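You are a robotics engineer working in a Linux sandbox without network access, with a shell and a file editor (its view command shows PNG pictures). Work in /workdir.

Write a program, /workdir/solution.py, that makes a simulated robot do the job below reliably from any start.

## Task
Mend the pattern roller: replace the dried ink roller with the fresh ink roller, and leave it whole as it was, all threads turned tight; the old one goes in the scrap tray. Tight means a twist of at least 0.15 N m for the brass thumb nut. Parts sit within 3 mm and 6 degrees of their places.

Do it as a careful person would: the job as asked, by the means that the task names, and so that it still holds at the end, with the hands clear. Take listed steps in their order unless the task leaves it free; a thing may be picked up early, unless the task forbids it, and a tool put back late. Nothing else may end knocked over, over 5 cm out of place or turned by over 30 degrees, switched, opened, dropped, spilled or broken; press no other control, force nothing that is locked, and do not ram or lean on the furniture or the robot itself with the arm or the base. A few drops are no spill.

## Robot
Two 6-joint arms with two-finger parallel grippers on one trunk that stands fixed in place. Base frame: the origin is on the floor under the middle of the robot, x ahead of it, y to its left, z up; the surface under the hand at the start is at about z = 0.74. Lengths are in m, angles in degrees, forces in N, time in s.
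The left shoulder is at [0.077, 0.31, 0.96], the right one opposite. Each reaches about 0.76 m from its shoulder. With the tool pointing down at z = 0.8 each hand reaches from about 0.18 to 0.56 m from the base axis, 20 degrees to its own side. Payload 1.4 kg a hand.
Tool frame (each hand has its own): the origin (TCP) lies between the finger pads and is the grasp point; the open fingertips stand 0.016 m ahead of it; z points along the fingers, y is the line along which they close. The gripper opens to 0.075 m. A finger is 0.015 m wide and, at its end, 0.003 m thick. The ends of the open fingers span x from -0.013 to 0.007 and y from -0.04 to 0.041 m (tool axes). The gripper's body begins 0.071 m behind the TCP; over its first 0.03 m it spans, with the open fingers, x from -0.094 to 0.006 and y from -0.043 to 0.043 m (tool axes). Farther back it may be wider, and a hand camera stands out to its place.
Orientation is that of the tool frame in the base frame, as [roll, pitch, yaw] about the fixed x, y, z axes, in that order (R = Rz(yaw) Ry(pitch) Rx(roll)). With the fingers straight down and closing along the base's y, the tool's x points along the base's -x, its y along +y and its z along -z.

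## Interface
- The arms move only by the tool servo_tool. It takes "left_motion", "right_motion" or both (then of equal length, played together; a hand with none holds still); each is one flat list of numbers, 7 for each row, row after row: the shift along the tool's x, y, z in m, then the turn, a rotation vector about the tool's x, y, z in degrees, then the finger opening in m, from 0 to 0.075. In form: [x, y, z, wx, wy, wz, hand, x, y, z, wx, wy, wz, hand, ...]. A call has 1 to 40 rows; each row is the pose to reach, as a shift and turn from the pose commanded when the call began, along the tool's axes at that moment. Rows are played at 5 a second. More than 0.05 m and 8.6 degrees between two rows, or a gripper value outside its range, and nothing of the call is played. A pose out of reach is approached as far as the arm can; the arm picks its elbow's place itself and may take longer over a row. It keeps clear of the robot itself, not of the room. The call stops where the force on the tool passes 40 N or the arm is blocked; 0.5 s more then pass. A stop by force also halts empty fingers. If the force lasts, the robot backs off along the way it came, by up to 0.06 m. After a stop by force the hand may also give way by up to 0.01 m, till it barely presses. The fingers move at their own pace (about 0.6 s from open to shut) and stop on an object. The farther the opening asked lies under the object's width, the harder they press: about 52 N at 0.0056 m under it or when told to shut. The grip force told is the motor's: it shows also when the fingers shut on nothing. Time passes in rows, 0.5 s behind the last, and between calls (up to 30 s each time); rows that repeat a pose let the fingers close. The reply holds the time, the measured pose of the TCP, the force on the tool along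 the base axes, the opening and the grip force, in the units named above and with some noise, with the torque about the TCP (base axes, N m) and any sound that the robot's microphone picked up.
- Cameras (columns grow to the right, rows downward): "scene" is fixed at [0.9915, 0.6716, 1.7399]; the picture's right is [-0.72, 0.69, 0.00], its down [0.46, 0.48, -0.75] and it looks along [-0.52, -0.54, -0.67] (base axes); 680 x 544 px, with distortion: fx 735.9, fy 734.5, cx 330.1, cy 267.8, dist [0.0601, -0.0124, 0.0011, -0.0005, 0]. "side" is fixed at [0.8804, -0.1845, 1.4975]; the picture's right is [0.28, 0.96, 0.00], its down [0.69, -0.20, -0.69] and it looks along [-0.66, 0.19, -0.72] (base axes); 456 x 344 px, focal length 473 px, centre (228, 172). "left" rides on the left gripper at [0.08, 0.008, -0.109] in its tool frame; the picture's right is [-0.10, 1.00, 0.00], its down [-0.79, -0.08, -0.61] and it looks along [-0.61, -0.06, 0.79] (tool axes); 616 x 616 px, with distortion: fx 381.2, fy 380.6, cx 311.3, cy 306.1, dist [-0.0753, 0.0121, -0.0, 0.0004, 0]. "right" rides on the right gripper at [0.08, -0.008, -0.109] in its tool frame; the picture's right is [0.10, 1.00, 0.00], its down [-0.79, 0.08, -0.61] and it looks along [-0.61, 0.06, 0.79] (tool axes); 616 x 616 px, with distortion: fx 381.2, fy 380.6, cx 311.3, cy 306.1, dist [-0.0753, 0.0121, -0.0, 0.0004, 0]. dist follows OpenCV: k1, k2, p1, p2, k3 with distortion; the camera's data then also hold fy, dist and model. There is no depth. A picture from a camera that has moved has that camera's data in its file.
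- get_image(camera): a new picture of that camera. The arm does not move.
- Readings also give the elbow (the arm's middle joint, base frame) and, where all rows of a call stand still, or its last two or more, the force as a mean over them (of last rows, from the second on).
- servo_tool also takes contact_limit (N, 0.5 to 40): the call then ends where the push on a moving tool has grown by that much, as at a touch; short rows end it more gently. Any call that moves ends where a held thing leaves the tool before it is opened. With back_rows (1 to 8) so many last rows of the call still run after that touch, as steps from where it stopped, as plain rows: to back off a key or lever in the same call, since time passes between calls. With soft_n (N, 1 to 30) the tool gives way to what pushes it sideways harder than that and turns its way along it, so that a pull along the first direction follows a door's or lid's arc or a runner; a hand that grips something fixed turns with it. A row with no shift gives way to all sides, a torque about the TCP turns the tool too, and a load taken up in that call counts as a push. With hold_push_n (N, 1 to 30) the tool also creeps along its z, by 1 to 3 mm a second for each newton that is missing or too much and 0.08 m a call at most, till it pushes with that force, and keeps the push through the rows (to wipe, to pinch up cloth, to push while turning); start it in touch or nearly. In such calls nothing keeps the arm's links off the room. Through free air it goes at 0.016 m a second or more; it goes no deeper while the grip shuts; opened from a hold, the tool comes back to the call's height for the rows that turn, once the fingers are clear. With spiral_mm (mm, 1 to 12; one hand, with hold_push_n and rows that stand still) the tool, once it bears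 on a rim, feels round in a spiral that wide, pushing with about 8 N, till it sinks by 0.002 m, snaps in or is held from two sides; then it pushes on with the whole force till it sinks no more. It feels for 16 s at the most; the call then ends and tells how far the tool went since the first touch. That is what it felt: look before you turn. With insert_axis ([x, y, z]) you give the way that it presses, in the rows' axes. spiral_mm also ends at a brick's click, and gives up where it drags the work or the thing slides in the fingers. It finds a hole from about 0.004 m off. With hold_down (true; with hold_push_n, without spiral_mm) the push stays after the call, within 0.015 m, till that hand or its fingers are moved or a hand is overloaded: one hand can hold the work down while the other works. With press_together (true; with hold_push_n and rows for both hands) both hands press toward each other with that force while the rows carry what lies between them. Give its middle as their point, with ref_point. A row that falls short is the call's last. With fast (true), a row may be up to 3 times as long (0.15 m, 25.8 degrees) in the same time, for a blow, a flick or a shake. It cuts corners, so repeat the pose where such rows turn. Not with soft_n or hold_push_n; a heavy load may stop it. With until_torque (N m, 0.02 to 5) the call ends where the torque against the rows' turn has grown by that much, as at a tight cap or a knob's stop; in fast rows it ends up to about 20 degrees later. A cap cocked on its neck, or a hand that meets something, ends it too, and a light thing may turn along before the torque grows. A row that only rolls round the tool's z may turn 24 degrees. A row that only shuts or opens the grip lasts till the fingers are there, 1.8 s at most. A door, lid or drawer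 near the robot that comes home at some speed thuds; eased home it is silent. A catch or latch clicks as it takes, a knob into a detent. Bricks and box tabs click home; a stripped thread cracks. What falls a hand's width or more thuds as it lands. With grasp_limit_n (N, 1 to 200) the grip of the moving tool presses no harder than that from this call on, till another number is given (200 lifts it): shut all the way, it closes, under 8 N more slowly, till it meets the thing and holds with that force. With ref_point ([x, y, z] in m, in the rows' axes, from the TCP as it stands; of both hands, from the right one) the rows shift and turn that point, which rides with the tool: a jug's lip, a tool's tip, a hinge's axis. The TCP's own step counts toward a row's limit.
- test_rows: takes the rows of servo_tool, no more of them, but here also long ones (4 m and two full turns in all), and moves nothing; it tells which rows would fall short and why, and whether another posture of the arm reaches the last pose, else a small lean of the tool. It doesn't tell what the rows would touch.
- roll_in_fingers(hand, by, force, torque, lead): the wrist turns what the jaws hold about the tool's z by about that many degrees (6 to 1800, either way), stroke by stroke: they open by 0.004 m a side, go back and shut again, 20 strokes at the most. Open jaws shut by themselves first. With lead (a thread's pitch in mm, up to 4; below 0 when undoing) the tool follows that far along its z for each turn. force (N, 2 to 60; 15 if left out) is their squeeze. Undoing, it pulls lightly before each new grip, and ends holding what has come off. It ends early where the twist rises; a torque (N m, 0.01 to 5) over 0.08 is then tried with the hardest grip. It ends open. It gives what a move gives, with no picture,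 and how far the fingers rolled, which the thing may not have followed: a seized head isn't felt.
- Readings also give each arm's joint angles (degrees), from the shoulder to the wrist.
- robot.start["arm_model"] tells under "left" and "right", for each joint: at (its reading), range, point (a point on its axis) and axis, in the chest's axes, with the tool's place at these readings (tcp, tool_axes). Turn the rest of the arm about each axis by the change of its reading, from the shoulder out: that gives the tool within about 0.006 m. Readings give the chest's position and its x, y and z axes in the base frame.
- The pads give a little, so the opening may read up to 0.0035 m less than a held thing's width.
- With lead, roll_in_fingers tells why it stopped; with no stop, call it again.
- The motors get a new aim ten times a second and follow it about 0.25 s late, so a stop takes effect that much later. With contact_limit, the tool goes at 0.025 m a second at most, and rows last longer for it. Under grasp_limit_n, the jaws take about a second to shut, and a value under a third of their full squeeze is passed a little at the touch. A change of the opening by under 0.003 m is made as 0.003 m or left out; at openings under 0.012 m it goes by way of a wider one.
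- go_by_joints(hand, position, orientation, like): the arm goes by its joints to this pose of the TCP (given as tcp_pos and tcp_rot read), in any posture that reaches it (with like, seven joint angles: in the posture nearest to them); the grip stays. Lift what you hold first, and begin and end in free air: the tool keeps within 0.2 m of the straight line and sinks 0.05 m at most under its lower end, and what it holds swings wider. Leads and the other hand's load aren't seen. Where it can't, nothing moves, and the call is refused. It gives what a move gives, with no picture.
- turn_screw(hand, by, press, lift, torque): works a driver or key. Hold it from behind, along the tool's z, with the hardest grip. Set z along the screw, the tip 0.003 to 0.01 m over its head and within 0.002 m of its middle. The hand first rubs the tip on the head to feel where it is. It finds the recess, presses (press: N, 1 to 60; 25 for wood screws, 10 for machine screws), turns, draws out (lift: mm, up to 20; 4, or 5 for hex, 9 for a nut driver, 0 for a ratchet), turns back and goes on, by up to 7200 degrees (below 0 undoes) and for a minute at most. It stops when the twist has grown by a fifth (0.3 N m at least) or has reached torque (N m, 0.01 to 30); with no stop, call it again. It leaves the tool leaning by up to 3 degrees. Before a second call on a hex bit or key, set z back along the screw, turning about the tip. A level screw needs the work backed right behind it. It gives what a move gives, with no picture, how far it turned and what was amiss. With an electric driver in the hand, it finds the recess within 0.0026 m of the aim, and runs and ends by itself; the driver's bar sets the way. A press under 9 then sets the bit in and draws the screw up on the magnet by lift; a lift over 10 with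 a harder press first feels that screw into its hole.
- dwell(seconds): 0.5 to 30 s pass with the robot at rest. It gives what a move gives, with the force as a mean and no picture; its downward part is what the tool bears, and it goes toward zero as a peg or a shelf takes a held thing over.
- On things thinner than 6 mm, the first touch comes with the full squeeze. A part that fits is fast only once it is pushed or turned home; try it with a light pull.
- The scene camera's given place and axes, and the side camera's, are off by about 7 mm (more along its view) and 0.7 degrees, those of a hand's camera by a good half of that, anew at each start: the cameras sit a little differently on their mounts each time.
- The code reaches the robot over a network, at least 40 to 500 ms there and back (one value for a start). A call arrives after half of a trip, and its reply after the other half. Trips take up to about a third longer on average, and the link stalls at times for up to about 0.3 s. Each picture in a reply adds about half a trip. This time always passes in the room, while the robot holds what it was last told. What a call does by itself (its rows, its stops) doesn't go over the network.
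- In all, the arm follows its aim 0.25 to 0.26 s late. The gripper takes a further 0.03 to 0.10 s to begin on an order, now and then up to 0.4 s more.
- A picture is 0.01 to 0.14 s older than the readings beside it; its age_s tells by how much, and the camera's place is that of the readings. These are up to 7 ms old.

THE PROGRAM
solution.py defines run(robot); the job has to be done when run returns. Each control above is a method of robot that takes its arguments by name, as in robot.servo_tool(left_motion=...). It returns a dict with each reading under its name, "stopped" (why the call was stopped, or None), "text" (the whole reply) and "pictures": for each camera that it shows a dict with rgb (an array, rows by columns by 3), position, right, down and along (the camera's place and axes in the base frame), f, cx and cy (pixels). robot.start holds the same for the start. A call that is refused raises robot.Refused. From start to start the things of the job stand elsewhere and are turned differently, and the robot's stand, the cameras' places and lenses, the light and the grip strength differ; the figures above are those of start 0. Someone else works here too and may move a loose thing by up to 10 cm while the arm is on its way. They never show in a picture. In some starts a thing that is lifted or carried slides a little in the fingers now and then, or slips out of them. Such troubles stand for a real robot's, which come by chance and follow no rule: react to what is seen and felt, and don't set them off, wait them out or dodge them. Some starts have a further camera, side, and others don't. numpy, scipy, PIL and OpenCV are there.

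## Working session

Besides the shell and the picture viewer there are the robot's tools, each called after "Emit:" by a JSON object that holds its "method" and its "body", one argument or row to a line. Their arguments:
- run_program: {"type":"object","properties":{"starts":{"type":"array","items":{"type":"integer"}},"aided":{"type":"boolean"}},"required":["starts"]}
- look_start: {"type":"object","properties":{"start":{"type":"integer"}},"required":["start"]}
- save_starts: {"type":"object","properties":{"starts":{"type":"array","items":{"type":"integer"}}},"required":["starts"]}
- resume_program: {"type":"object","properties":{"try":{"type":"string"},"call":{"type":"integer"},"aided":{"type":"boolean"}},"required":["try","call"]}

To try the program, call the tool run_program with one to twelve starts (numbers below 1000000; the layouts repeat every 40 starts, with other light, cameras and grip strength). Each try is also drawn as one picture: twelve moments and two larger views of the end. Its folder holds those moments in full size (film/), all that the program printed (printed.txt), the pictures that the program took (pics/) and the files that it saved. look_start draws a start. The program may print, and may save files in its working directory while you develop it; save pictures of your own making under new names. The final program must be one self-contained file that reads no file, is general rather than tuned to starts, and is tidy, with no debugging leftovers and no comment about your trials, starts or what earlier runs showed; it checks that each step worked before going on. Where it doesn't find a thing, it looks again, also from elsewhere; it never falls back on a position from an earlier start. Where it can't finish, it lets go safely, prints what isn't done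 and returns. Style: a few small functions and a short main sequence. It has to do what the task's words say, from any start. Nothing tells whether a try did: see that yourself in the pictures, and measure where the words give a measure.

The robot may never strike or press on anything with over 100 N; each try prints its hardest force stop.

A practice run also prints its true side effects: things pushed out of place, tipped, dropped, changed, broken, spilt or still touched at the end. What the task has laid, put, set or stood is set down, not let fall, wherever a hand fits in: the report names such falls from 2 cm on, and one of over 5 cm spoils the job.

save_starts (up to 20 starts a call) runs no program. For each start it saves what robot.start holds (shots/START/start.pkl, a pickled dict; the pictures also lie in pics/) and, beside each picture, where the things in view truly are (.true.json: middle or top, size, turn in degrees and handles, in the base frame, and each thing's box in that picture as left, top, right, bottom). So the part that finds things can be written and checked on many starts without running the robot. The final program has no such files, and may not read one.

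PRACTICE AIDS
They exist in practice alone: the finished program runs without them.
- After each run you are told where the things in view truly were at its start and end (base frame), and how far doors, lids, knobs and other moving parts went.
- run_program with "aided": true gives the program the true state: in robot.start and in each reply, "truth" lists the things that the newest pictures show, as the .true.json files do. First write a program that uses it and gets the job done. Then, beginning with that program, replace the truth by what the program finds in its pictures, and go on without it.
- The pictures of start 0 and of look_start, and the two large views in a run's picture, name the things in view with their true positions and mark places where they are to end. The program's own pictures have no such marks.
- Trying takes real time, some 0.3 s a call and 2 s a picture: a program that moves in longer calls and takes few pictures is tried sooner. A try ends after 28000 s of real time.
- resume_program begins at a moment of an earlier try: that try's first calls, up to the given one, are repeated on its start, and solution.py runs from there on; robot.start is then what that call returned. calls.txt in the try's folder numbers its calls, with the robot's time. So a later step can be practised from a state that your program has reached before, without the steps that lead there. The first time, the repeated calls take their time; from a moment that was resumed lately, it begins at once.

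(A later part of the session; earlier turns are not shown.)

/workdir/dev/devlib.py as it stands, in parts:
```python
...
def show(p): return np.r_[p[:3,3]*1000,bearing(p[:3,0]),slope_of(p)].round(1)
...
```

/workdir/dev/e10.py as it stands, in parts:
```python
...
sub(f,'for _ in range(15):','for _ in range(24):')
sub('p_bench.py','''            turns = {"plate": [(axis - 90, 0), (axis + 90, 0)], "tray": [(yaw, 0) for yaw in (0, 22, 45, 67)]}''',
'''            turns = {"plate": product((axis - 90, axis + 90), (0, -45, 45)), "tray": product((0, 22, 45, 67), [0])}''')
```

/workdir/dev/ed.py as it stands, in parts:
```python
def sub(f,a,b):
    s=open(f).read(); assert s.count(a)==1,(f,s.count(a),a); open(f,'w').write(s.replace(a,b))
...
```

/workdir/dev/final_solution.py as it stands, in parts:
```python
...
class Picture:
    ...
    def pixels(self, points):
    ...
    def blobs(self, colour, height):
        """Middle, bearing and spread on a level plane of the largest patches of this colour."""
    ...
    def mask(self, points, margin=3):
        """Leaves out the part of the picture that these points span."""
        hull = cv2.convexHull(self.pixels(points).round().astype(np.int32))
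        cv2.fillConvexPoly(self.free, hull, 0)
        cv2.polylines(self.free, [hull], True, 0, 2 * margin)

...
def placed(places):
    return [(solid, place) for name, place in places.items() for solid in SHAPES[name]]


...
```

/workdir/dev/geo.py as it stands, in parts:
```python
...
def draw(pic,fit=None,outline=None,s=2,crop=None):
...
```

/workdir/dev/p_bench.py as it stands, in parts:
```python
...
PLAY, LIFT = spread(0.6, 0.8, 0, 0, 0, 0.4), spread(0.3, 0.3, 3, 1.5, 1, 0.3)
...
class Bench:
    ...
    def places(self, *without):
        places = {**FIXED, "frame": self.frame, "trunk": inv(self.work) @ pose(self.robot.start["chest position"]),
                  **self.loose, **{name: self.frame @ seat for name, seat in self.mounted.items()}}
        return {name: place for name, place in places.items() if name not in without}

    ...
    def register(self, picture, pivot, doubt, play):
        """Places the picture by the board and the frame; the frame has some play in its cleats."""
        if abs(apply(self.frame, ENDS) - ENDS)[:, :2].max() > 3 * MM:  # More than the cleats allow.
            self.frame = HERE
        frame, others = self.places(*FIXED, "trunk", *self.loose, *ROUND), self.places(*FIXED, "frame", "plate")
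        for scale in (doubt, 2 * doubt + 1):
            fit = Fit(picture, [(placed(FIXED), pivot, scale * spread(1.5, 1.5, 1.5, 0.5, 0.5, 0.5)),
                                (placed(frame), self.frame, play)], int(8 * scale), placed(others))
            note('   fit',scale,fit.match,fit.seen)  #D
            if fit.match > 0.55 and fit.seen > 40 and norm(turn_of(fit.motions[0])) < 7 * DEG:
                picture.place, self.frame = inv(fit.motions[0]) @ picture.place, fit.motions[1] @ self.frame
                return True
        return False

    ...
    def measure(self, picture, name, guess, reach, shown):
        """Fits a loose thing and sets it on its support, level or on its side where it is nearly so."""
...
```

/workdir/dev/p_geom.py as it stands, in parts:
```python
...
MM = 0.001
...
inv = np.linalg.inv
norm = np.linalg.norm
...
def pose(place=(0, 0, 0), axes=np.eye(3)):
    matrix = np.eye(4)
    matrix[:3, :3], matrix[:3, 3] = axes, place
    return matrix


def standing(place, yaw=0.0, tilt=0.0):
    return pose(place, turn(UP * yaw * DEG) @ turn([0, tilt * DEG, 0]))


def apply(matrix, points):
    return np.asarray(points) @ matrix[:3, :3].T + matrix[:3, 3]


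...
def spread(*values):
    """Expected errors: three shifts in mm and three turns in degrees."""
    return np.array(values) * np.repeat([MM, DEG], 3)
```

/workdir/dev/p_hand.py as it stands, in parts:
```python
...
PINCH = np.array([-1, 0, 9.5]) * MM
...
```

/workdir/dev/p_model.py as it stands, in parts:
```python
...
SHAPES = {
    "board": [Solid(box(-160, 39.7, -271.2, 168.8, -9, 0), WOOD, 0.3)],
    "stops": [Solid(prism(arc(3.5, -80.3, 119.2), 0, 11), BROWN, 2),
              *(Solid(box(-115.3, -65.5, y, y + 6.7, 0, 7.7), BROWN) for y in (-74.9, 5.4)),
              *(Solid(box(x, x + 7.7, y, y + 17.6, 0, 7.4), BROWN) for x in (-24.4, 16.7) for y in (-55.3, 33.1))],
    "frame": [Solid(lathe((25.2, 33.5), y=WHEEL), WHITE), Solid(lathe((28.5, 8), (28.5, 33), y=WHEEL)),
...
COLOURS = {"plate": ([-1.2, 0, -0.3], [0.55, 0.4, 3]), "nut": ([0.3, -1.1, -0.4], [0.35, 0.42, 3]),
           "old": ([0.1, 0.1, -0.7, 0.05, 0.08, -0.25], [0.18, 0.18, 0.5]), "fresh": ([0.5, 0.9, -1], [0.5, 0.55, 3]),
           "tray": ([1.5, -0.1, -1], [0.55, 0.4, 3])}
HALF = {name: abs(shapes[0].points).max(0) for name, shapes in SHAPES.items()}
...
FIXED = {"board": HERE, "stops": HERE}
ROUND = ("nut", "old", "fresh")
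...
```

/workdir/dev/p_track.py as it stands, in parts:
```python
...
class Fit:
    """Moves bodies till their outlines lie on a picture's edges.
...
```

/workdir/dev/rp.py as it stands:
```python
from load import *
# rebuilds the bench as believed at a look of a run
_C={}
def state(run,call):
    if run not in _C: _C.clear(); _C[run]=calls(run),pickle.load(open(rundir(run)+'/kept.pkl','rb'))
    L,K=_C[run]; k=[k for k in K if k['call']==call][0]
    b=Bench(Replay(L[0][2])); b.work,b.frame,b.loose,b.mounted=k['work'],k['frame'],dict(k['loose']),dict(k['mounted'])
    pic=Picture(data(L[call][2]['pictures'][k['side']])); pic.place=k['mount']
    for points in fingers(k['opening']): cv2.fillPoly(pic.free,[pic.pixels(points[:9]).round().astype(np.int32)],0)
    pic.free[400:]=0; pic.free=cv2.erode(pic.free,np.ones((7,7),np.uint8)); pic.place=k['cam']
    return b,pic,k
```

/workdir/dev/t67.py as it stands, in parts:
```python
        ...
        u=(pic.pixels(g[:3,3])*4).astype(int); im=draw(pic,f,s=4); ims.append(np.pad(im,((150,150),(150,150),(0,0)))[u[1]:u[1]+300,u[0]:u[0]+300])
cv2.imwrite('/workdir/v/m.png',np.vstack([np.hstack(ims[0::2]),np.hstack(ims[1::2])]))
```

```bash
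cd /workdir/dev; cat ed.py; cat > t68.py <<'E'
import glob,numpy as np,pickle
n=0
for f in sorted(glob.glob('/workdir/runs/0[123]*/log.pkl')):
    try: L=pickle.load(open(f,'rb')); L[0][2]
    except Exception: continue
    P=[t['centre'] for c in L if isinstance(c[2],dict) for t in c[2].get('truth') or [] if t['name']=='pattern roller board']
    if P:
        n+=1; d=np.linalg.norm(np.array(P)-P[0],axis=1).max()*1000
        if d>2.5: print(f,d.round())
print(n)
E
python3 t68.py; grep -n "BLIND" -B2 ../runs/033_start14/notes.txt | cut -c1-170 | head -70; tail -60 ../runs/033_start10/notes.txt | grep -v "fit " | cut -c1-170
```

```text
def sub(f,a,b):
    s=open(f).read(); assert s.count(a)==1,(f,s.count(a),a); open(f,'w').write(s.replace(a,b))
def cut(f,a,z,b):
    s=open(f).read(); i=s.index(a); j=s.index(z,i) if z else len(s); open(f,'w').write(s[:i]+b+s[j:])
/workdir/runs/024_start90/log.pkl 3.0
/workdir/runs/033_start0/log.pkl 96.0
/workdir/runs/033_start14/log.pkl 6.0
95
120-153 298s    fit 1.36 0.53 291
121-153 298s    fit 3.73 0.53 294
122:153 298s BLIND left [ 5.32  8.59 -2.05  1.78  1.72  1.85] pinch [ -50.7  -109.14    9.49] frame [-0.09  2.21  0.61]
--
181-194 382s    fit 1.26 0.54 455
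182-194 382s    fit 3.52 0.55 461
183:194 382s BLIND left [ 3.49  6.13 -4.63  1.13  1.48  1.53] pinch [-28.34  -4.79  11.8 ] frame [0.21 0.55 0.61]
--
218-217 418s    fit 1.41 0.50 342
219-217 418s    fit 3.82 0.50 342
220:217 418s BLIND left [ 4.43  6.42 -3.29  1.89  0.9   1.79] pinch [ -50.77 -108.92   26.88] frame [-0.71  0.69  0.61]
--
224-220 424s    fit 1.67 0.54 313
225-220 424s    fit 4.35 0.51 299
226:220 424s BLIND left [ 4.43  6.42 -3.29  1.89  0.9   1.79] pinch [ -48.66 -110.18    8.99] frame [-0.71  0.69  0.61]
--
230-222 427s    fit 1.68 0.52 319
231-222 427s    fit 4.36 0.52 317
232:222 427s BLIND left [ 4.43  6.42 -3.29  1.89  0.9   1.79] pinch [ -48.44 -110.39    8.4 ] frame [-0.71  0.69  0.61]
--
323-285 548s    fit 1.22 0.52 439
324-285 548s    fit 3.44 0.54 457
325:285 548s BLIND right [  4.28 -13.8   -4.96  -1.11   1.19  -1.95] pinch [ 48.62 -58.43   7.01] frame [0.07 1.17 1.22]
--
329-288 552s    fit 1.26 0.48 410
330-288 552s    fit 3.52 0.48 410
331:288 552s BLIND right [  4.28 -13.8   -4.96  -1.11   1.19  -1.95] pinch [ 49.25 -57.73   4.23] frame [0.07 1.17 1.22]
--
632-488 918s    fit 1.27 0.46 377
633-488 918s    fit 3.55 0.46 377
634:488 918s BLIND right [  4.72 -14.43  -7.54  -1.27   1.25  -1.08] pinch [-30.04  35.57  40.49] frame [ 1.29  1.08 -0.44]
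--
638-490 921s    fit 1.27 0.46 374
639-490 921s    fit 3.54 0.46 374
640:490 921s BLIND right [  4.72 -14.43  -7.54  -1.27   1.25  -1.08] pinch [-28.9   35.94  40.79] frame [ 1.29  1.08 -0.44]
--
721-543 1016s    fit 1.38 0.52 306
722-543 1016s    fit 3.76 0.51 302
723:543 1016s BLIND right [  4.77 -14.29  -6.69  -0.89   0.88  -1.06] pinch [-33.54 -21.48  35.6 ] frame [ 0.88  1.54 -0.11]
--
726-545 1018s    fit 1.62 0.40 214
727-545 1018s    fit 4.24 0.40 213
728:545 1018s BLIND right [  4.77 -14.29  -6.69  -0.89   0.88  -1.06] pinch [-33.23 -21.49  19.3 ] frame [ 0.88  1.54 -0.11]
--
732-550 1025s    fit 1.82 0.52 252
733-550 1025s    fit 4.64 0.50 246
734:550 1025s BLIND right [  4.77 -14.29  -6.69  -0.89   0.88  -1.06] pinch [-34.2  -21.84  15.22] frame [ 0.88  1.54 -0.11]
--
803-599 1110s    fit 2.51 0.43 259
804-599 1110s    fit 6.03 0.50 304
805:599 1110s BLIND left [ 5.99  4.45 -3.48  2.69  1.28  1.3 ] pinch [ -94.33 -139.56   54.77] frame [ 0.7   0.33 -0.42]
--
810-603 1118s    fit 2.45 0.52 316
811-603 1118s    fit 5.90 0.51 312
812:603 1118s BLIND left [ 5.99  4.45 -3.48  2.69  1.28  1.3 ] pinch [ -90.71 -136.45   49.3 ] frame [ 0.7   0.33 -0.42]
--
815-605 1122s    fit 2.91 0.53 306
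816-605 1122s    fit 6.82 0.50 272
817:605 1122s BLIND left [ 5.99  4.45 -3.48  2.69  1.28  1.3 ] pinch [ -89.61 -136.35   16.4 ] frame [ 0.7   0.33 -0.42]
--
821-607 1125s    fit 2.93 0.52 298
822-607 1125s    fit 6.86 0.52 296
823:607 1125s BLIND left [ 5.99  4.45 -3.48  2.69  1.28  1.3 ] pinch [ -89.97 -136.97   15.12] frame [ 0.7   0.33 -0.42]
--
851-628 1173s    fit 3 0.29 208
852-628 1173s    fit 7 0.28 207
853:628 1173s BLIND left [ 3.97 -2.06 -0.4   1.8   1.41  1.34] pinch [-42.15 -65.38  57.13] frame [ 0.76  1.05 -0.05]
--
857-631 1178s    fit 3 0.31 222
858-631 1178s    fit 7 0.31 221
608 1205s look left [ -3.81 -10.74  -2.45  -0.45  -3.37  -2.16] pinch [ -90.89 -139.29   56.63] frame [0.43 1.01 0.59]
608 1205s    track old 0.86 [ -91.4 -140.8   12.7  -24.     0. ] T(-90,-140,13 -89/0)
608 1205s    lineup [-0.49 -1.52 -0.7  -0.31  0.02  0.35]
609 1208s    lineup [ 0.11 -0.73 -0.5  -0.24 -0.12 -0.23]
611 1210s look left [ -4.46 -11.08  -2.31  -0.44  -3.49  -2.07] pinch [ -91.43 -140.42   50.37] frame [0.51 1.08 0.64]
611 1210s    track old 0.80 [ -91.5 -140.9   12.7  -17.6    0. ] T(-90,-140,13 -89/0)
611 1210s    lineup [-0.03 -0.48 -1.02 -0.11  0.04 -0.29]
613 1214s look left [-2.57 -9.83 -2.81 -0.6  -3.45 -2.04] pinch [ -90.75 -139.89   15.37] frame [0.69 1.41 0.71]
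613 1214s    track old 0.89 [ -90.8 -140.6   12.7   35.2    0. ] T(-90,-140,13 -89/0)
613 1214s    arrived [-0.07 -0.66  0.56  0.05 -0.01 -0.32]
614 1217s gripped old [-0.4  0.   2.3] [-0.04  0.02  0.03] 28.40 17.40
615 1217s look left [ -3.24 -10.51  -2.87  -0.6   -3.46  -2.03] pinch [ -90.62 -140.17   14.81] frame [0.75 1.37 0.73]
615 1217s    track old 0.76 [ -90.5 -140.2   12.7  -91.9    0. ] T(-90,-139,13 -89/0)
615 1217s hold old [ 0.15 -0.06 -2.1 ]
619 1225s    load old 0.91 0.90 149 [ 0.97  0.1  -0.01 -0.19 -1.92  0.04] tilt 2.04
619 1225s look left [ -2.6  -10.09  -0.67   0.07  -3.45  -2.19] pinch [-19.74 -47.86  65.6 ] frame [0.56 0.55 1.26]
619 1225s SOUND drop old [-20.3 -47.4  63.3 -91.9   1.9]
622 1229s look left [-2.47 -9.52 -1.48  0.2  -3.36 -2.08] pinch [-20.33 -47.16  94.97] frame [0.41 0.57 1.18]
622 1229s    seated old 0.13 [ 0.07  0.41  2.39 -0.11  0.02  0.  ] z 23.39 T(-57,-47,18 -95/150) T(1,-48,26 -89/0)
622 1229s    track old 0 [-26.2 -50.4  59.3 174.9  11.9] T(-57,-47,18 -95/150)
625 1240s look right [-0.28 -0.62  0.17  0.54 -1.78  4.68] pinch [ -5.88 -63.58 136.89] frame [-0.16  0.56  0.75]
625 1240s    seated old 0 [0. 0. 0. 0. 0. 0.] z 21.00 T(-57,-47,18 -95/150) T(1,-48,26 -89/0)
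630 1254s look left [-2.17 -7.75 -2.21  0.09 -3.32 -2.39] pinch [-48.66  11.48 143.19] frame [0.37 0.44 0.8 ]
630 1254s    seated old 0.12 [-0.04  0.13  0.35 -0.03 -0.01  0.  ] z 21.35 T(-57,-47,18 -95/150) T(1,-48,26 -89/0)
633 1265s look right [ 3.48 -2.52 -0.34  0.69 -1.49  4.79] pinch [ -34.94 -166.27  136.77] frame [-0.09  0.06  0.55]
633 1265s    seated old 0 [0. 0. 0. 0. 0. 0.] z 21.00 T(-57,-47,18 -95/150) T(1,-48,26 -89/0)
636 1275s look left [ 0.89 -3.24 -1.9   0.59 -3.28 -2.39] pinch [-43.98 169.18 145.41] frame [0.13 0.48 0.67]
636 1275s    seated old 0 [0. 0. 0. 0. 0. 0.] z 21.00 T(-57,-47,18 -95/150) T(1,-48,26 -89/0)
639 1286s BLIND right [ 3.48 -2.52 -0.34  0.69 -1.49  4.79] pinch [-159.83 -105.23  135.17] frame [0.13 0.48 0.67]
639 1286s    seated old 0 [0. 0. 0. 0. 0. 0.] z 21.00 T(-57,-47,18 -95/150) T(1,-48,26 -89/0)
642 1296s look left [-1.1  -6.43 -2.09 -0.25 -3.56 -2.41] pinch [-168.74  101.23  144.71] frame [0.08 0.71 0.8 ]
642 1296s    seated old 0 [0. 0. 0. 0. 0. 0.] z 21.00 T(-57,-47,18 -95/150) T(1,-48,26 -89/0)
645 1307s look right [ 0.55 -0.48 -0.93  0.08 -1.1   4.65] pinch [  66.89 -115.67  138.29] frame [0.04 0.84 0.78]
645 1307s    seated old 0 [0. 0. 0. 0. 0. 0.] z 21.00 T(-57,-47,18 -95/150) T(1,-48,26 -89/0)
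648 1318s look left [-2.06 -4.99 -0.11  0.85 -2.98 -2.41] pinch [ 55.37 115.78 147.42] frame [0.09 0.6  0.76]
648 1318s    seated old 0 [0. 0. 0. 0. 0. 0.] z 21.00 T(-57,-47,18 -95/150) T(1,-48,26 -89/0)
651 1328s look right [ 3.14 -3.41  2.02 -0.54 -1.44  4.37] pinch [ -57.79 -326.89  141.33] frame [0.09 0.6  0.76]
651 1328s    seated old 0 [0. 0. 0. 0. 0. 0.] z 21.00 T(-57,-47,18 -95/150) 
654 1335s look left [ 0.48  0.67  0.21  1.41 -2.89 -2.71] pinch [-65.7  290.51 144.81] frame [0.18 0.92 0.73]
654 1335s    seated old 0 [0. 0. 0. 0. 0. 0.] z 21.00 T(-57,-47,18 -95/150) T(1,-48,26 -89/0)
656 1342s real time 2520.66
```

```bash
cd /workdir/dev; cat > t69.py <<'E'
from rp import *
run=sys.argv[1]; ims=[]
for call in map(int,sys.argv[2:]):
    b,pic,k=state(run,call)
    if k['load']: pic.mask(apply(k['tcp']@k['hold'],SHAPES[k['load']][0].points))
    frame, others = b.places(*FIXED, "trunk", *b.loose, *ROUND), b.places(*FIXED, "frame", "plate")
    fit = Fit(pic, [(placed(FIXED), k['tcp'], 3 * spread(1.5, 1.5, 1.5, 0.5, 0.5, 0.5)), (placed(frame), b.frame, PLAY)], 24, placed(others))
    o=fit.outline
    print(call,fit.match,fit.seen,[(int(n),int((o.number==n).sum()),round(fit.found[o.number==n].mean(),2)) for n in np.unique(o.number)])
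    im=draw(pic,fit,s=1)[:430]; cv2.putText(im,str(call),(5,20),0,.7,(0,0,255),2); ims.append(im)
while len(ims)%2: ims.append(ims[0]*0)
cv2.imwrite('/workdir/v/m.png',np.vstack([np.hstack(ims[i:i+2]) for i in range(0,len(ims),2)]))
E
python3 t69.py 033_start14 153 217 288 488 599 628
```

```text
153 0.5281306715063521 291 [(0, 58, np.float64(0.34)), (2, 156, np.float64(0.42)), (4, 56, np.float64(0.7)), (10, 65, np.float64(0.8)), (11, 70, np.float64(0.37)), (15, 3, np.float64(0.0)), (19, 65, np.float64(0.4)), (20, 61, np.float64(0.84)), (21, 10, np.float64(0.5)), (22, 7, np.float64(0.86))]
217 0.4948905109489051 339 [(0, 88, np.float64(0.7)), (2, 140, np.float64(0.36)), (3, 22, np.float64(0.95)), (4, 53, np.float64(0.72)), (10, 68, np.float64(0.0)), (11, 63, np.float64(0.08)), (15, 26, np.float64(0.65)), (19, 102, np.float64(0.41)), (20, 98, np.float64(0.84)), (21, 12, np.float64(0.67)), (22, 13, np.float64(1.0))]
288 0.4811764705882353 409 [(0, 19, np.float64(0.16)), (4, 113, np.float64(0.81)), (10, 109, np.float64(0.76)), (11, 127, np.float64(0.17)), (19, 237, np.float64(0.27)), (20, 222, np.float64(0.56)), (22, 23, np.float64(0.91))]
488 0.4648581997533909 377 [(0, 207, np.float64(0.8)), (1, 18, np.float64(1.0)), (3, 138, np.float64(0.97)), (4, 40, np.float64(0.0)), (5, 28, np.float64(0.0)), (8, 134, np.float64(0.37)), (10, 74, np.float64(0.0)), (11, 77, np.float64(0.0)), (15, 81, np.float64(0.14)), (16, 14, np.float64(0.0))]
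599 0.4917218543046358 297 [(0, 272, np.float64(0.66)), (2, 104, np.float64(0.11)), (4, 41, np.float64(0.83)), (10, 54, np.float64(0.72)), (11, 60, np.float64(0.25)), (15, 33, np.float64(0.52)), (16, 40, np.float64(0.05))]
628 0.2905027932960894 208 [(0, 100, np.float64(0.33)), (2, 114, np.float64(0.04)), (3, 117, np.float64(0.14)), (4, 20, np.float64(0.65)), (5, 23, np.float64(1.0)), (8, 101, np.float64(0.42)), (10, 73, np.float64(0.75)), (11, 74, np.float64(0.16)), (15, 39, np.float64(0.26)), (16, 55, np.float64(0.0))]
```

View /workdir/v/m.png

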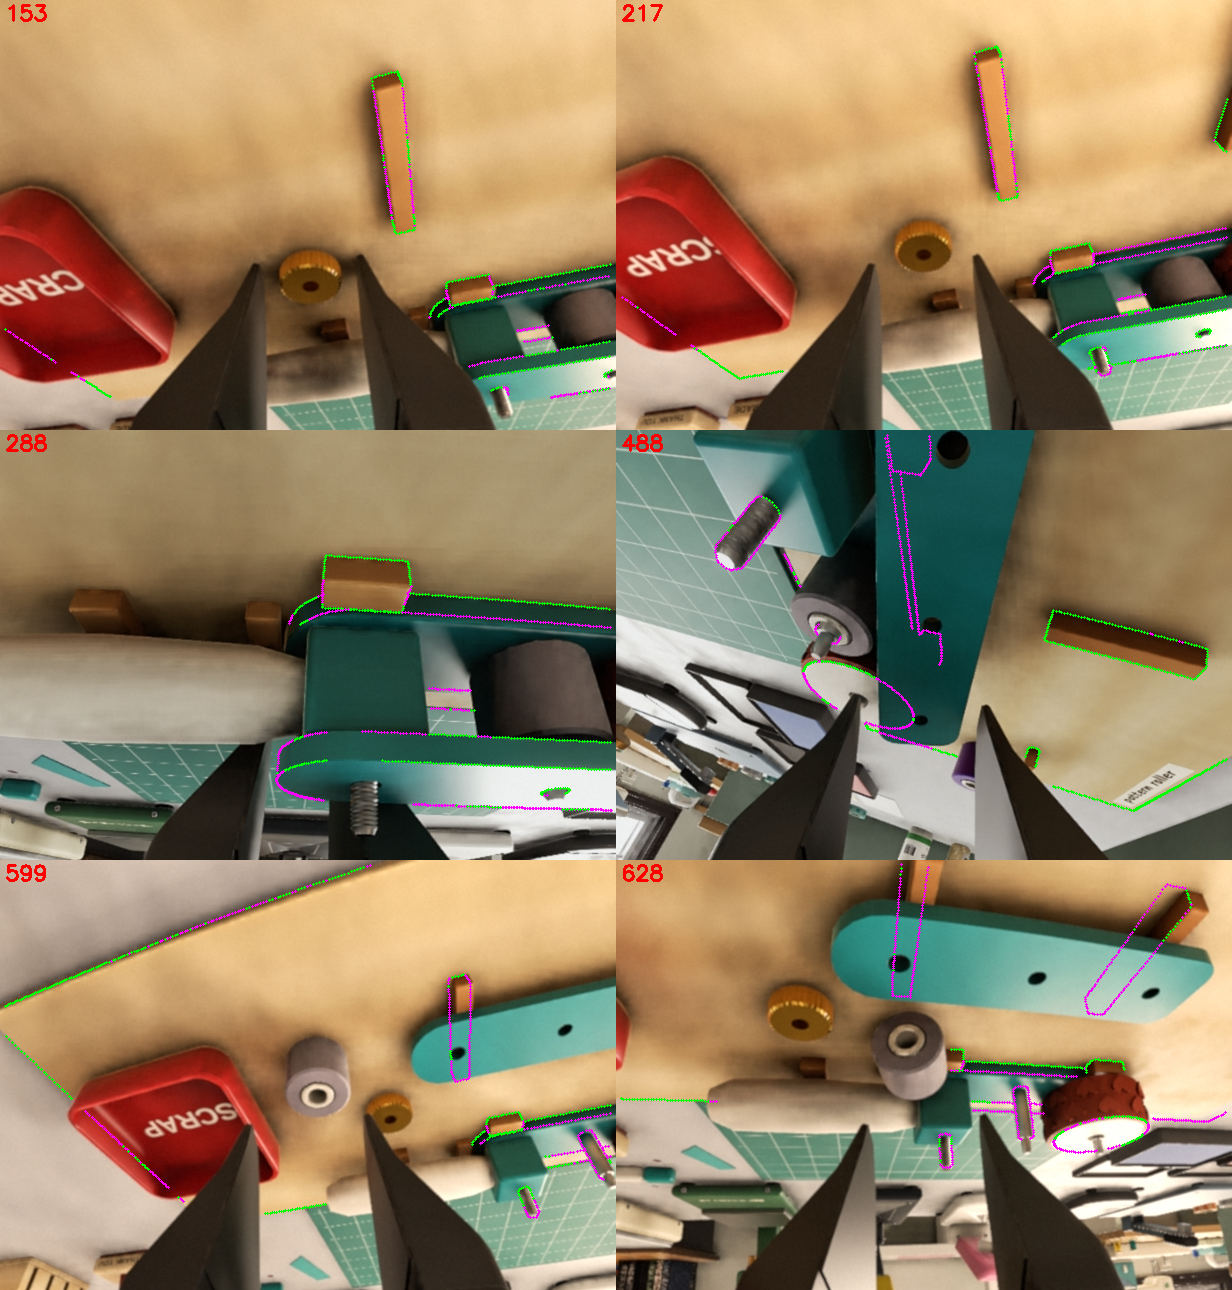

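```bash
cd /workdir/dev; mkdir -p bak7; cp p_*.py bak7/; cat > e.py <<'E'
from ed import *
sub('p_bench.py','''        frame, others = self.places(*FIXED, "trunk", *self.loose, *ROUND), self.places(*FIXED, "frame", "plate")
''','''        frame = self.places(*FIXED, "trunk", *self.loose, *ROUND)
        others = self.places(*FIXED, *frame)
''')
E
python3 e.py; cat > t70.py <<'E'
from rp import *
import re
for d in sorted(glob.glob('/workdir/runs/02[5-9]*')+glob.glob('/workdir/runs/03[1-3]*')):
    run=os.path.basename(d)
    if run=='033_start0' or not os.path.exists(d+'/notes.txt'): continue
    bl=[int(l.split()[0]) for l in open(d+'/notes.txt') if ' BLIND ' in l]
    out=[]
    for call in bl[:14]:
        try: b,pic,k=state(run,call)
        except Exception as e: out.append('?'); break
        if k['load']: pic.mask(apply(k['tcp']@k['hold'],SHAPES[k['load']][0].points))
        frame=b.places(*FIXED, "trunk", *b.loose, *ROUND); others=b.places(*FIXED,*frame); r=[]
        for sc in (2,5):
            fit = Fit(pic, [(placed(FIXED), k['tcp'], sc * spread(1.5, 1.5, 1.5, 0.5, 0.5, 0.5)), (placed(frame), b.frame, PLAY)], 8*sc, placed(others))
            r.append((fit.match,fit.seen,apply(inv(fit.motions[0])@k['tcp'],PINCH)))
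        out.append('%d:%.2f/%.2f(%d)d%.1f,m%.1f'%(call,r[0][0],r[1][0],r[1][1],norm(r[0][2]-r[1][2])*1000,norm(r[1][2]-apply(k['tcp'],PINCH))*1000))
    if out: print(run,len(bl),' '.join(out),flush=True)
E
timeout 550 python3 t70.py
```

```text
025_start13 1 143:0.19/0.21(119)d3.3,m8.0
026_start1 4 290:0.17/0.53(463)d13.7,m13.5 298:0.11/0.64(576)d17.0,m15.9 322:0.25/0.68(623)d6.3,m12.9 338:0.15/0.62(566)d14.7,m20.1
027_start1013 2 218:0.75/0.75(310)d0.0,m1.0 221:0.75/0.75(284)d0.0,m1.4
027_start1018 1 217:0.61/0.61(321)d0.0,m2.0
027_start1036 2 236:0.75/0.75(310)d0.0,m0.9 239:0.70/0.69(262)d0.0,m1.7
031_start0 12 516:0.66/0.66(326)d0.0,m0.2 518:0.65/0.64(290)d0.1,m1.4 524:0.67/0.68(317)d0.0,m1.0 541:0.54/0.48(385)d1.2,m1.2 547:0.49/0.49(408)d0.0,m1.2 560:0.66/0.66(336)d0.0,m1.3 562:0.66/0.66(332)d0.0,m1.8 564:0.62/0.61(272)d0.0,m0.9 567:0.64/0.64(307)d0.0,m0.6 598:0.63/0.64(387)d0.0,m0.8 608:0.54/0.49(199)d0.6,m3.4 614:0.54/0.47(202)d12.4,m14.7
031_start10 4 595:0.50/0.49(280)d0.0,m3.4 597:0.51/0.50(276)d0.0,m3.7 599:0.49/0.48(248)d0.2,m3.9 604:0.53/0.52(269)d0.4,m3.4
031_start14 1 154:0.55/0.54(334)d0.4,m1.1
031_start21 6 831:0.51/0.51(157)d1.0,m1.4 837:0.49/0.49(180)d0.4,m1.7 872:0.66/0.66(394)d0.0,m1.7 874:0.68/0.66(387)d0.2,m2.0 876:0.66/0.66(333)d0.0,m1.9 882:0.67/0.66(270)d0.1,m2.1
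031_start3 6 374:0.62/0.54(403)d1.1,m0.4 379:0.55/0.53(286)d0.5,m0.4 670:0.00/0.00(0)d0.0,m0.0 672:0.00/0.00(0)d0.0,m0.0 674:0.00/0.00(0)d0.0,m0.0 678:0.00/0.00(0)d0.0,m0.0
031_start38 10 403:0.52/0.53(323)d0.0,m4.0 405:0.50/0.41(246)d6.0,m9.8 407:0.45/0.30(156)d12.0,m12.0 411:0.48/0.46(248)d1.5,m3.8 415:0.54/0.55(341)d0.2,m5.1 418:0.55/0.55(329)d0.1,m5.1 538:0.52/0.43(254)d2.4,m2.7 544:0.49/0.49(299)d0.0,m1.7 598:0.52/0.52(322)d0.0,m0.2 605:0.55/0.55(361)d0.0,m0.2
032_start10 29 575:0.66/0.66(362)d0.0,m0.9 587:0.58/0.58(470)d0.1,m1.2 589:0.44/0.32(239)d7.2,m6.6 592:0.41/0.33(221)d5.7,m4.8 593:0.39/0.39(219)d13.7,m11.4 599:0.58/0.57(429)d0.0,m0.7 603:0.50/0.36(258)d10.7,m14.8 607:0.50/0.50(378)d0.1,m5.1 614:0.51/0.42(241)d6.8,m6.2 617:0.48/0.32(225)d9.5,m9.9 620:0.46/0.47(297)d0.2,m5.1 628:0.58/0.56(435)d0.1,m3.8 632:0.53/0.51(405)d0.4,m1.1 638:0.52/0.52(373)d0.0,m1.2
032_start14 19 153:0.52/0.53(322)d0.7,m1.9 156:0.50/0.53(312)d0.5,m1.6 286:0.67/0.67(287)d0.0,m2.9 302:0.73/0.73(446)d0.0,m0.3 304:0.71/0.72(452)d0.1,m0.4 310:0.75/0.73(474)d0.0,m0.7 321:0.72/0.72(434)d0.0,m1.6 330:0.76/0.76(351)d0.0,m0.6 332:0.80/0.79(411)d0.0,m0.6 334:0.72/0.72(450)d0.0,m0.6 337:0.72/0.72(453)d0.0,m1.2 475:0.51/0.52(221)d0.5,m1.6 477:0.52/0.52(227)d0.1,m1.0 479:0.47/0.45(163)d1.9,m3.4
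032_start3 6 550:0.81/0.80(397)d0.0,m0.5 630:0.60/0.61(314)d0.0,m1.2 632:0.61/0.60(315)d0.0,m1.0 634:0.57/0.57(257)d0.0,m1.1 637:0.60/0.59(275)d0.0,m1.2 661:0.58/0.58(487)d0.0,m0.7
033_start10 1 639:0.60/0.65(341)d0.1,m3.7
033_start14 20 153:0.54/0.52(289)d0.0,m0.8 194:0.54/0.54(455)d0.0,m0.5 217:0.50/0.49(339)d0.0,m0.7 220:0.51/0.50(294)d0.3,m1.0 222:0.52/0.53(325)d0.1,m0.9 285:0.54/0.54(457)d0.3,m1.2 288:0.48/0.48(411)d0.2,m1.0 488:0.72/0.72(373)d0.0,m0.5 490:0.71/0.71(375)d0.0,m0.6 543:0.67/0.68(291)d0.0,m0.3 545:0.61/0.61(213)d0.0,m0.6 550:0.67/0.66(251)d0.0,m2.0 599:0.53/0.56(305)d1.2,m2.3 603:0.57/0.56(307)d0.0,m2.9
```

```bash
cd /workdir/dev; sed -i 's/frame, others = b.places(\*FIXED, "trunk", \*b.loose, \*ROUND), b.places(\*FIXED, "frame", "plate")/frame=b.places(*FIXED, "trunk", *b.loose, *ROUND); others=b.places(*FIXED,*frame)/; s/^    print(call,fit.match.*/    print(call,fit.match,fit.seen)/' t69.py; python3 t69.py 032_start10 589 593 603 617; cp ../v/m.png ../v/m1.png; python3 t69.py 033_start10 622 625 630 633
```

```text
589 0.43928035982008995 293
593 0.3697632058287796 203
603 0.5069252077562327 366
617 0.4794908062234795 339
622 0.7637540453074434 472
625 0.8067092651757188 505
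630 0.8350071736011477 582
633 0.7875457875457875 430
```

View /workdir/v/m1.png

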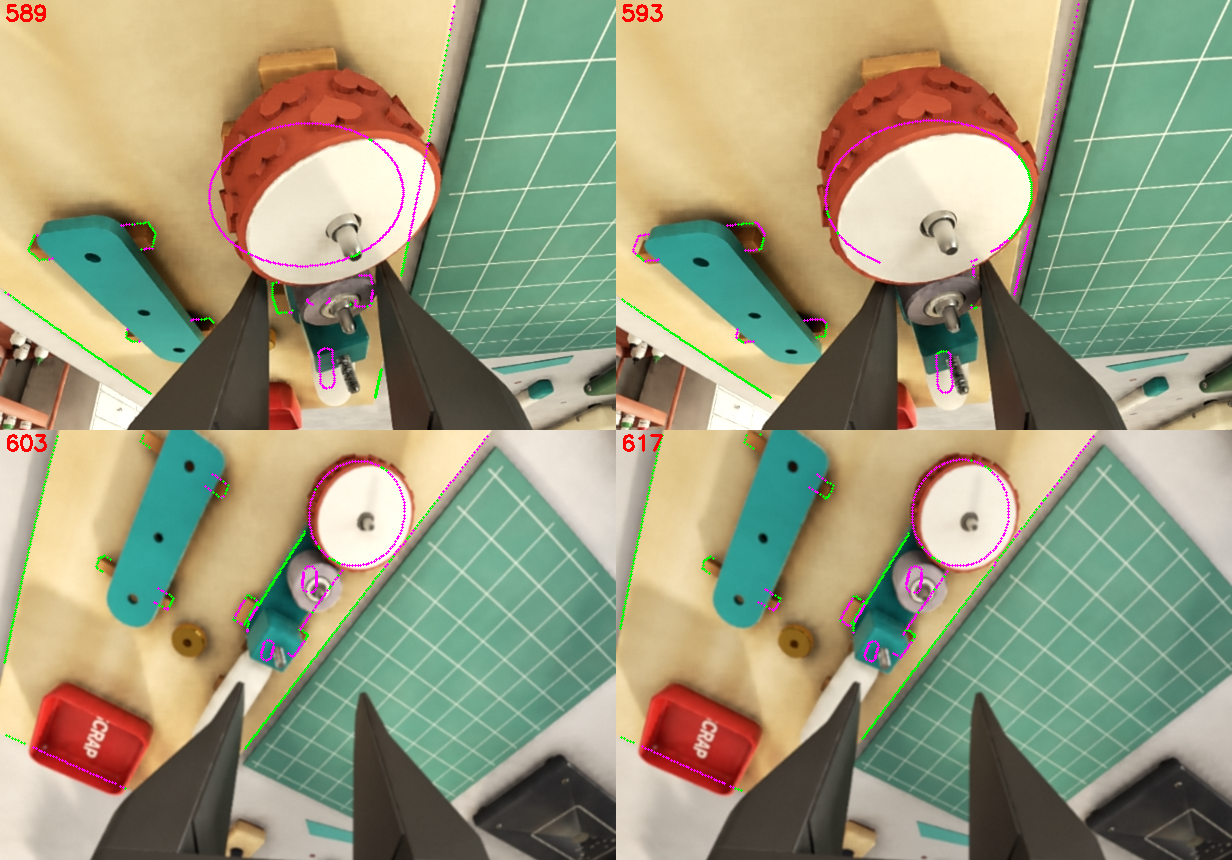

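View /workdir/v/m.png

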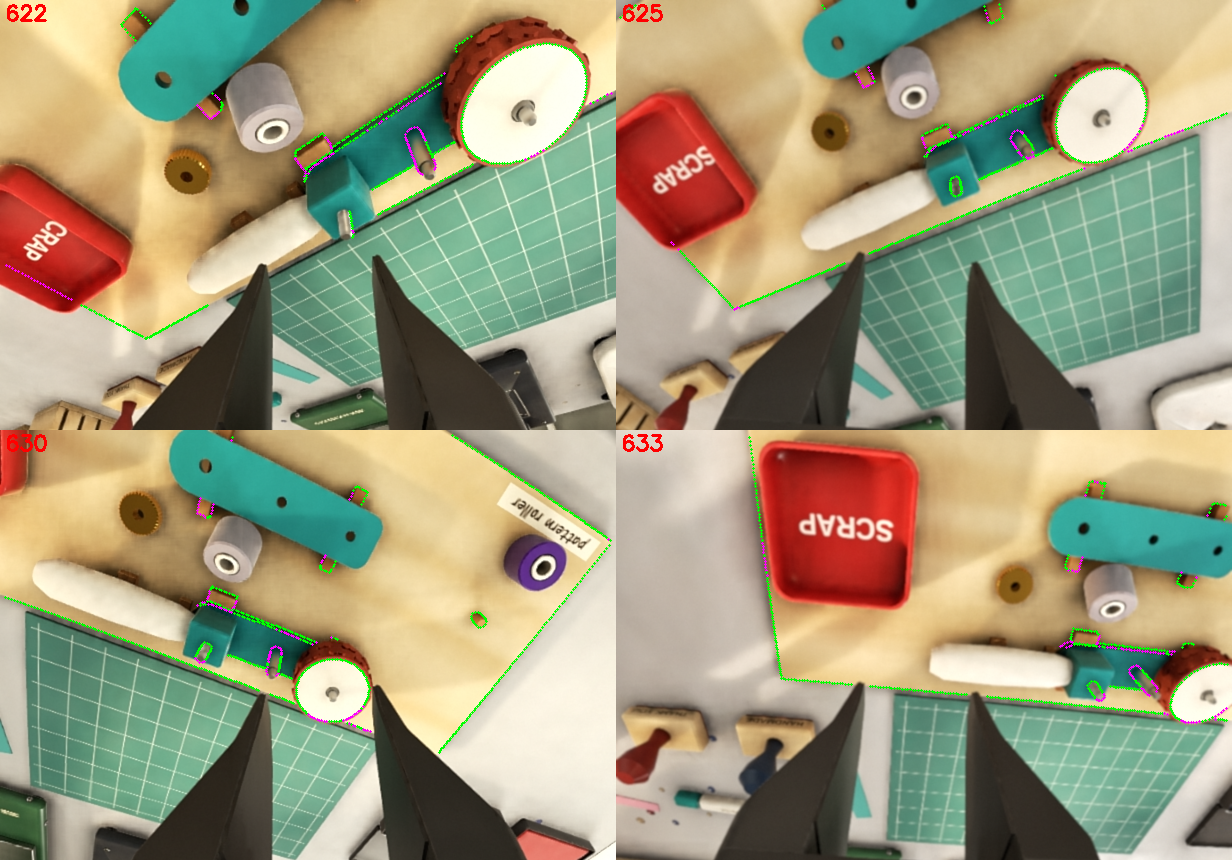

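```bash
cd /workdir/dev; cat > t67.py <<'E'
from rp import *
name='old'; ims=[]
for call in (625,630,633,636):
    b,pic,k=state('033_start10',call); b.loose.pop(name,None)
    for middle,axis,width in pic.blobs(COLOURS[name],HALF[name][2]):
        if norm(middle[:2]-[-.057,-.047])<.04:
            print(call,'blob',middle*1000,axis,width*1000)
            for yaw,tilt in [(0,0),(0,30),(180,30),(0,90)]:
                g=standing(middle,yaw,tilt)
                m,p=b.fit(pic,name,g,spread(6,6,4,8,8,10),15*MM,.6); m2,p2=b.measure(pic,name,g,15*MM,.6)
                print('   ',yaw,tilt,round(m,2),show(p),round(m2,2),show(p2))
    g=standing(np.array([-57,-47,18])*MM,0,30)
    f=Fit(pic,[(placed({name:g}),pose(g[:3,3]),spread(6,6,4,8,8,10))],30,placed(b.places(name,'board')))
    print(call,f.match,f.seen,show(f.motions[0]@g))
    u=(pic.pixels(g[:3,3])*3).astype(int); im=draw(pic,f,s=3); ims.append(np.pad(im,((150,150),(150,150),(0,0)))[u[1]:u[1]+300,u[0]:u[0]+300])
cv2.imwrite('/workdir/v/m.png',np.hstack(ims))
E
python3 t67.py
```

```text
625 blob [-70.29 -45.64  12.71] 79.56152106492398 4.951644170153188
    0 0 0.22 [-61.8 -50.7  16.9   0.8  13.5] 0 [-61.8 -50.7  16.9   0.8  13.5]
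    0 30 0.15 [-64.  -54.6  13.    0.6  30.5] 0 [-64.  -54.6  13.    0.6  30.5]
    180 30 0.24 [ -63.6  -49.3   15.7 -175.3   22.8] 0 [ -63.6  -49.3   15.7 -175.3   22.8]
    0 90 0.19 [-61.6 -47.3  14.2 177.5  98. ] 0 [-61.6 -47.3  14.2 177.5  98. ]
625 blob [-57.96 -47.24  12.71] 167.20043595059525 9.659350803638011
    0 0 0.3 [-61.5 -49.7  18.7   1.2  15.8] 0 [-61.5 -49.7  18.7   1.2  15.8]
    0 30 0.64 [-57.5 -47.8  16.4   0.5  32.5] 0.67 [-57.6 -47.6  17.5   0.2  32.4]
    180 30 0 [-58.  -47.2  12.7 180.   30. ] 0 [-58.  -47.2  12.7 180.   30. ]
    0 90 0.21 [-60.9 -48.6  16.6   1.3  75.4] 0 [-60.9 -48.6  16.6   1.3  75.4]
625 blob [-51.54 -48.38  12.71] 80.79654049816035 2.4676394895970875
    0 0 0.26 [-61.4 -50.2  15.2   0.8  17.2] 0 [-61.4 -50.2  15.2   0.8  17.2]
    0 30 0.65 [-57.5 -47.8  16.5  -0.1  32.6] 0.69 [-57.6 -47.6  17.5   0.2  32.4]
    180 30 0.13 [-57.7 -56.4  11.4 175.9  28.2] 0 [-57.7 -56.4  11.4 175.9  28.2]
    0 90 0.22 [ -61.1  -48.2   11.2 -177.4  100.2] 0 [ -61.1  -48.2   11.2 -177.4  100.2]
625 0.7022900763358778 92 [-57.7 -47.6  17.9  -1.6  32.5]
630 blob [-66.28 -46.31  12.71] 112.41912056541088 4.72293978518706
    0 0 0.24 [-61.1 -50.   15.9  -0.7  18.4] 0 [-61.1 -50.   15.9  -0.7  18.4]
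    0 30 0.14 [-57.7 -54.3  17.6  -1.2  34.4] 0 [-57.7 -54.3  17.6  -1.2  34.4]
    180 30 0.24 [-57.9 -46.6  14.  179.2  26.2] 0 [-57.9 -46.6  14.  179.2  26.2]
    0 90 0.23 [-60.8 -50.2  13.1   1.1  82.3] 0 [-60.8 -50.2  13.1   1.1  82.3]
630 blob [-55.11 -45.95  12.71] 150.2578741529968 9.560944671650935
    0 0 0.59 [-56.7 -47.7  17.2   1.6  30.2] 0.59 [-56.8 -47.7  17.3  -0.2  30.6]
    0 30 0.59 [-56.6 -47.8  16.6   1.6  31. ] 0.59 [-56.8 -47.7  17.4  -0.4  30.7]
    180 30 0.26 [-58.3 -47.2  11.4 177.3  24.5] 0 [-58.3 -47.2  11.4 177.3  24.5]
    0 90 0.26 [ -60.1  -47.4   13.7 -178.8   93.8] 0 [ -60.1  -47.4   13.7 -178.8   93.8]
630 0.6015625 77 [-56.8 -47.6  17.6   0.2  30.6]
633 blob [-66.33 -45.65  12.71] -140.3258907463581 4.800373385812219
    0 0 0.21 [-60.6 -44.2  13.4  -0.5   9.9] 0 [-60.6 -44.2  13.4  -0.5   9.9]
    0 30 0.31 [-61.1 -48.4  13.9  -0.1  29.5] 0 [-61.1 -48.4  13.9  -0.1  29.5]
    180 30 0.21 [-60.3 -51.9  13.  177.6  12.7] 0 [-60.3 -51.9  13.  177.6  12.7]
    0 90 0.23 [-60.8 -47.3  13.4   1.   87.4] 0 [-60.8 -47.3  13.4   1.   87.4]
633 blob [-56.46 -41.13  12.71] -168.36297379275126 9.744973495168205
    0 0 0.19 [-59.8 -42.7  11.8   0.7  12.5] 0 [-59.8 -42.7  11.8   0.7  12.5]
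    0 30 0.68 [-56.5 -46.5  16.8  -0.7  31.3] 0.68 [-56.7 -46.9  17.4  -0.5  31.3]
    180 30 0.22 [-59.6 -49.5   9.3 179.3  12.2] 0 [-59.6 -49.5   9.3 179.3  12.2]
    0 90 0.29 [-61.8 -47.6  11.5  -1.2  80.9] 0 [-61.8 -47.6  11.5  -1.2  80.9]
633 blob [-47.04 -39.94  12.71] 110.10123753868923 2.949561233152825
    0 0 0.61 [-54.7 -43.2  11.3   2.   29.8] 0.66 [-56.6 -46.7  17.3  -2.   30.7]
    0 30 0.68 [-56.  -45.5  15.2   0.7  31.1] 0.68 [-56.7 -46.9  17.4  -0.8  31.3]
    180 30 0.24 [ -34.8  -33.2   15.9 -178.    23.2] 0 [ -34.8  -33.2   15.9 -178.    23.2]
    0 90 0.25 [-34.8 -38.2  14.9   2.8  78.2] 0 [-34.8 -38.2  14.9   2.8  78.2]
633 0.6724137931034483 78 [-57.  -47.6  18.7  -1.2  31.2]
636 blob [-61.3  -42.03  12.71] 133.37598333279487 5.965007475230026
    0 0 0 [-61.3 -42.   12.7   0.    0. ] 0 [-61.3 -42.   12.7   0.    0. ]
    0 30 0 [-61.3 -42.   12.7   0.   30. ] 0 [-61.3 -42.   12.7   0.   30. ]
    180 30 0 [-61.3 -42.   12.7 180.   30. ] 0 [-61.3 -42.   12.7 180.   30. ]
    0 90 0.31 [-61.5 -37.7  11.7   0.1  80.7] 0 [-61.5 -37.7  11.7   0.1  80.7]
636 blob [-51.72 -48.08  12.71] 153.99620368670995 9.388437845755671
    0 0 0 [-51.7 -48.1  12.7   0.    0. ] 0 [-51.7 -48.1  12.7   0.    0. ]
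    0 30 0 [-51.7 -48.1  12.7   0.   30. ] 0 [-51.7 -48.1  12.7   0.   30. ]
    180 30 0 [-51.7 -48.1  12.7 180.   30. ] 0 [-51.7 -48.1  12.7 180.   30. ]
    0 90 0 [-51.7 -48.1  12.7   0.   90. ] 0 [-51.7 -48.1  12.7   0.   90. ]
636 0.48484848484848486 16 [-56.5 -48.4  17.5   0.4  28.7]
```

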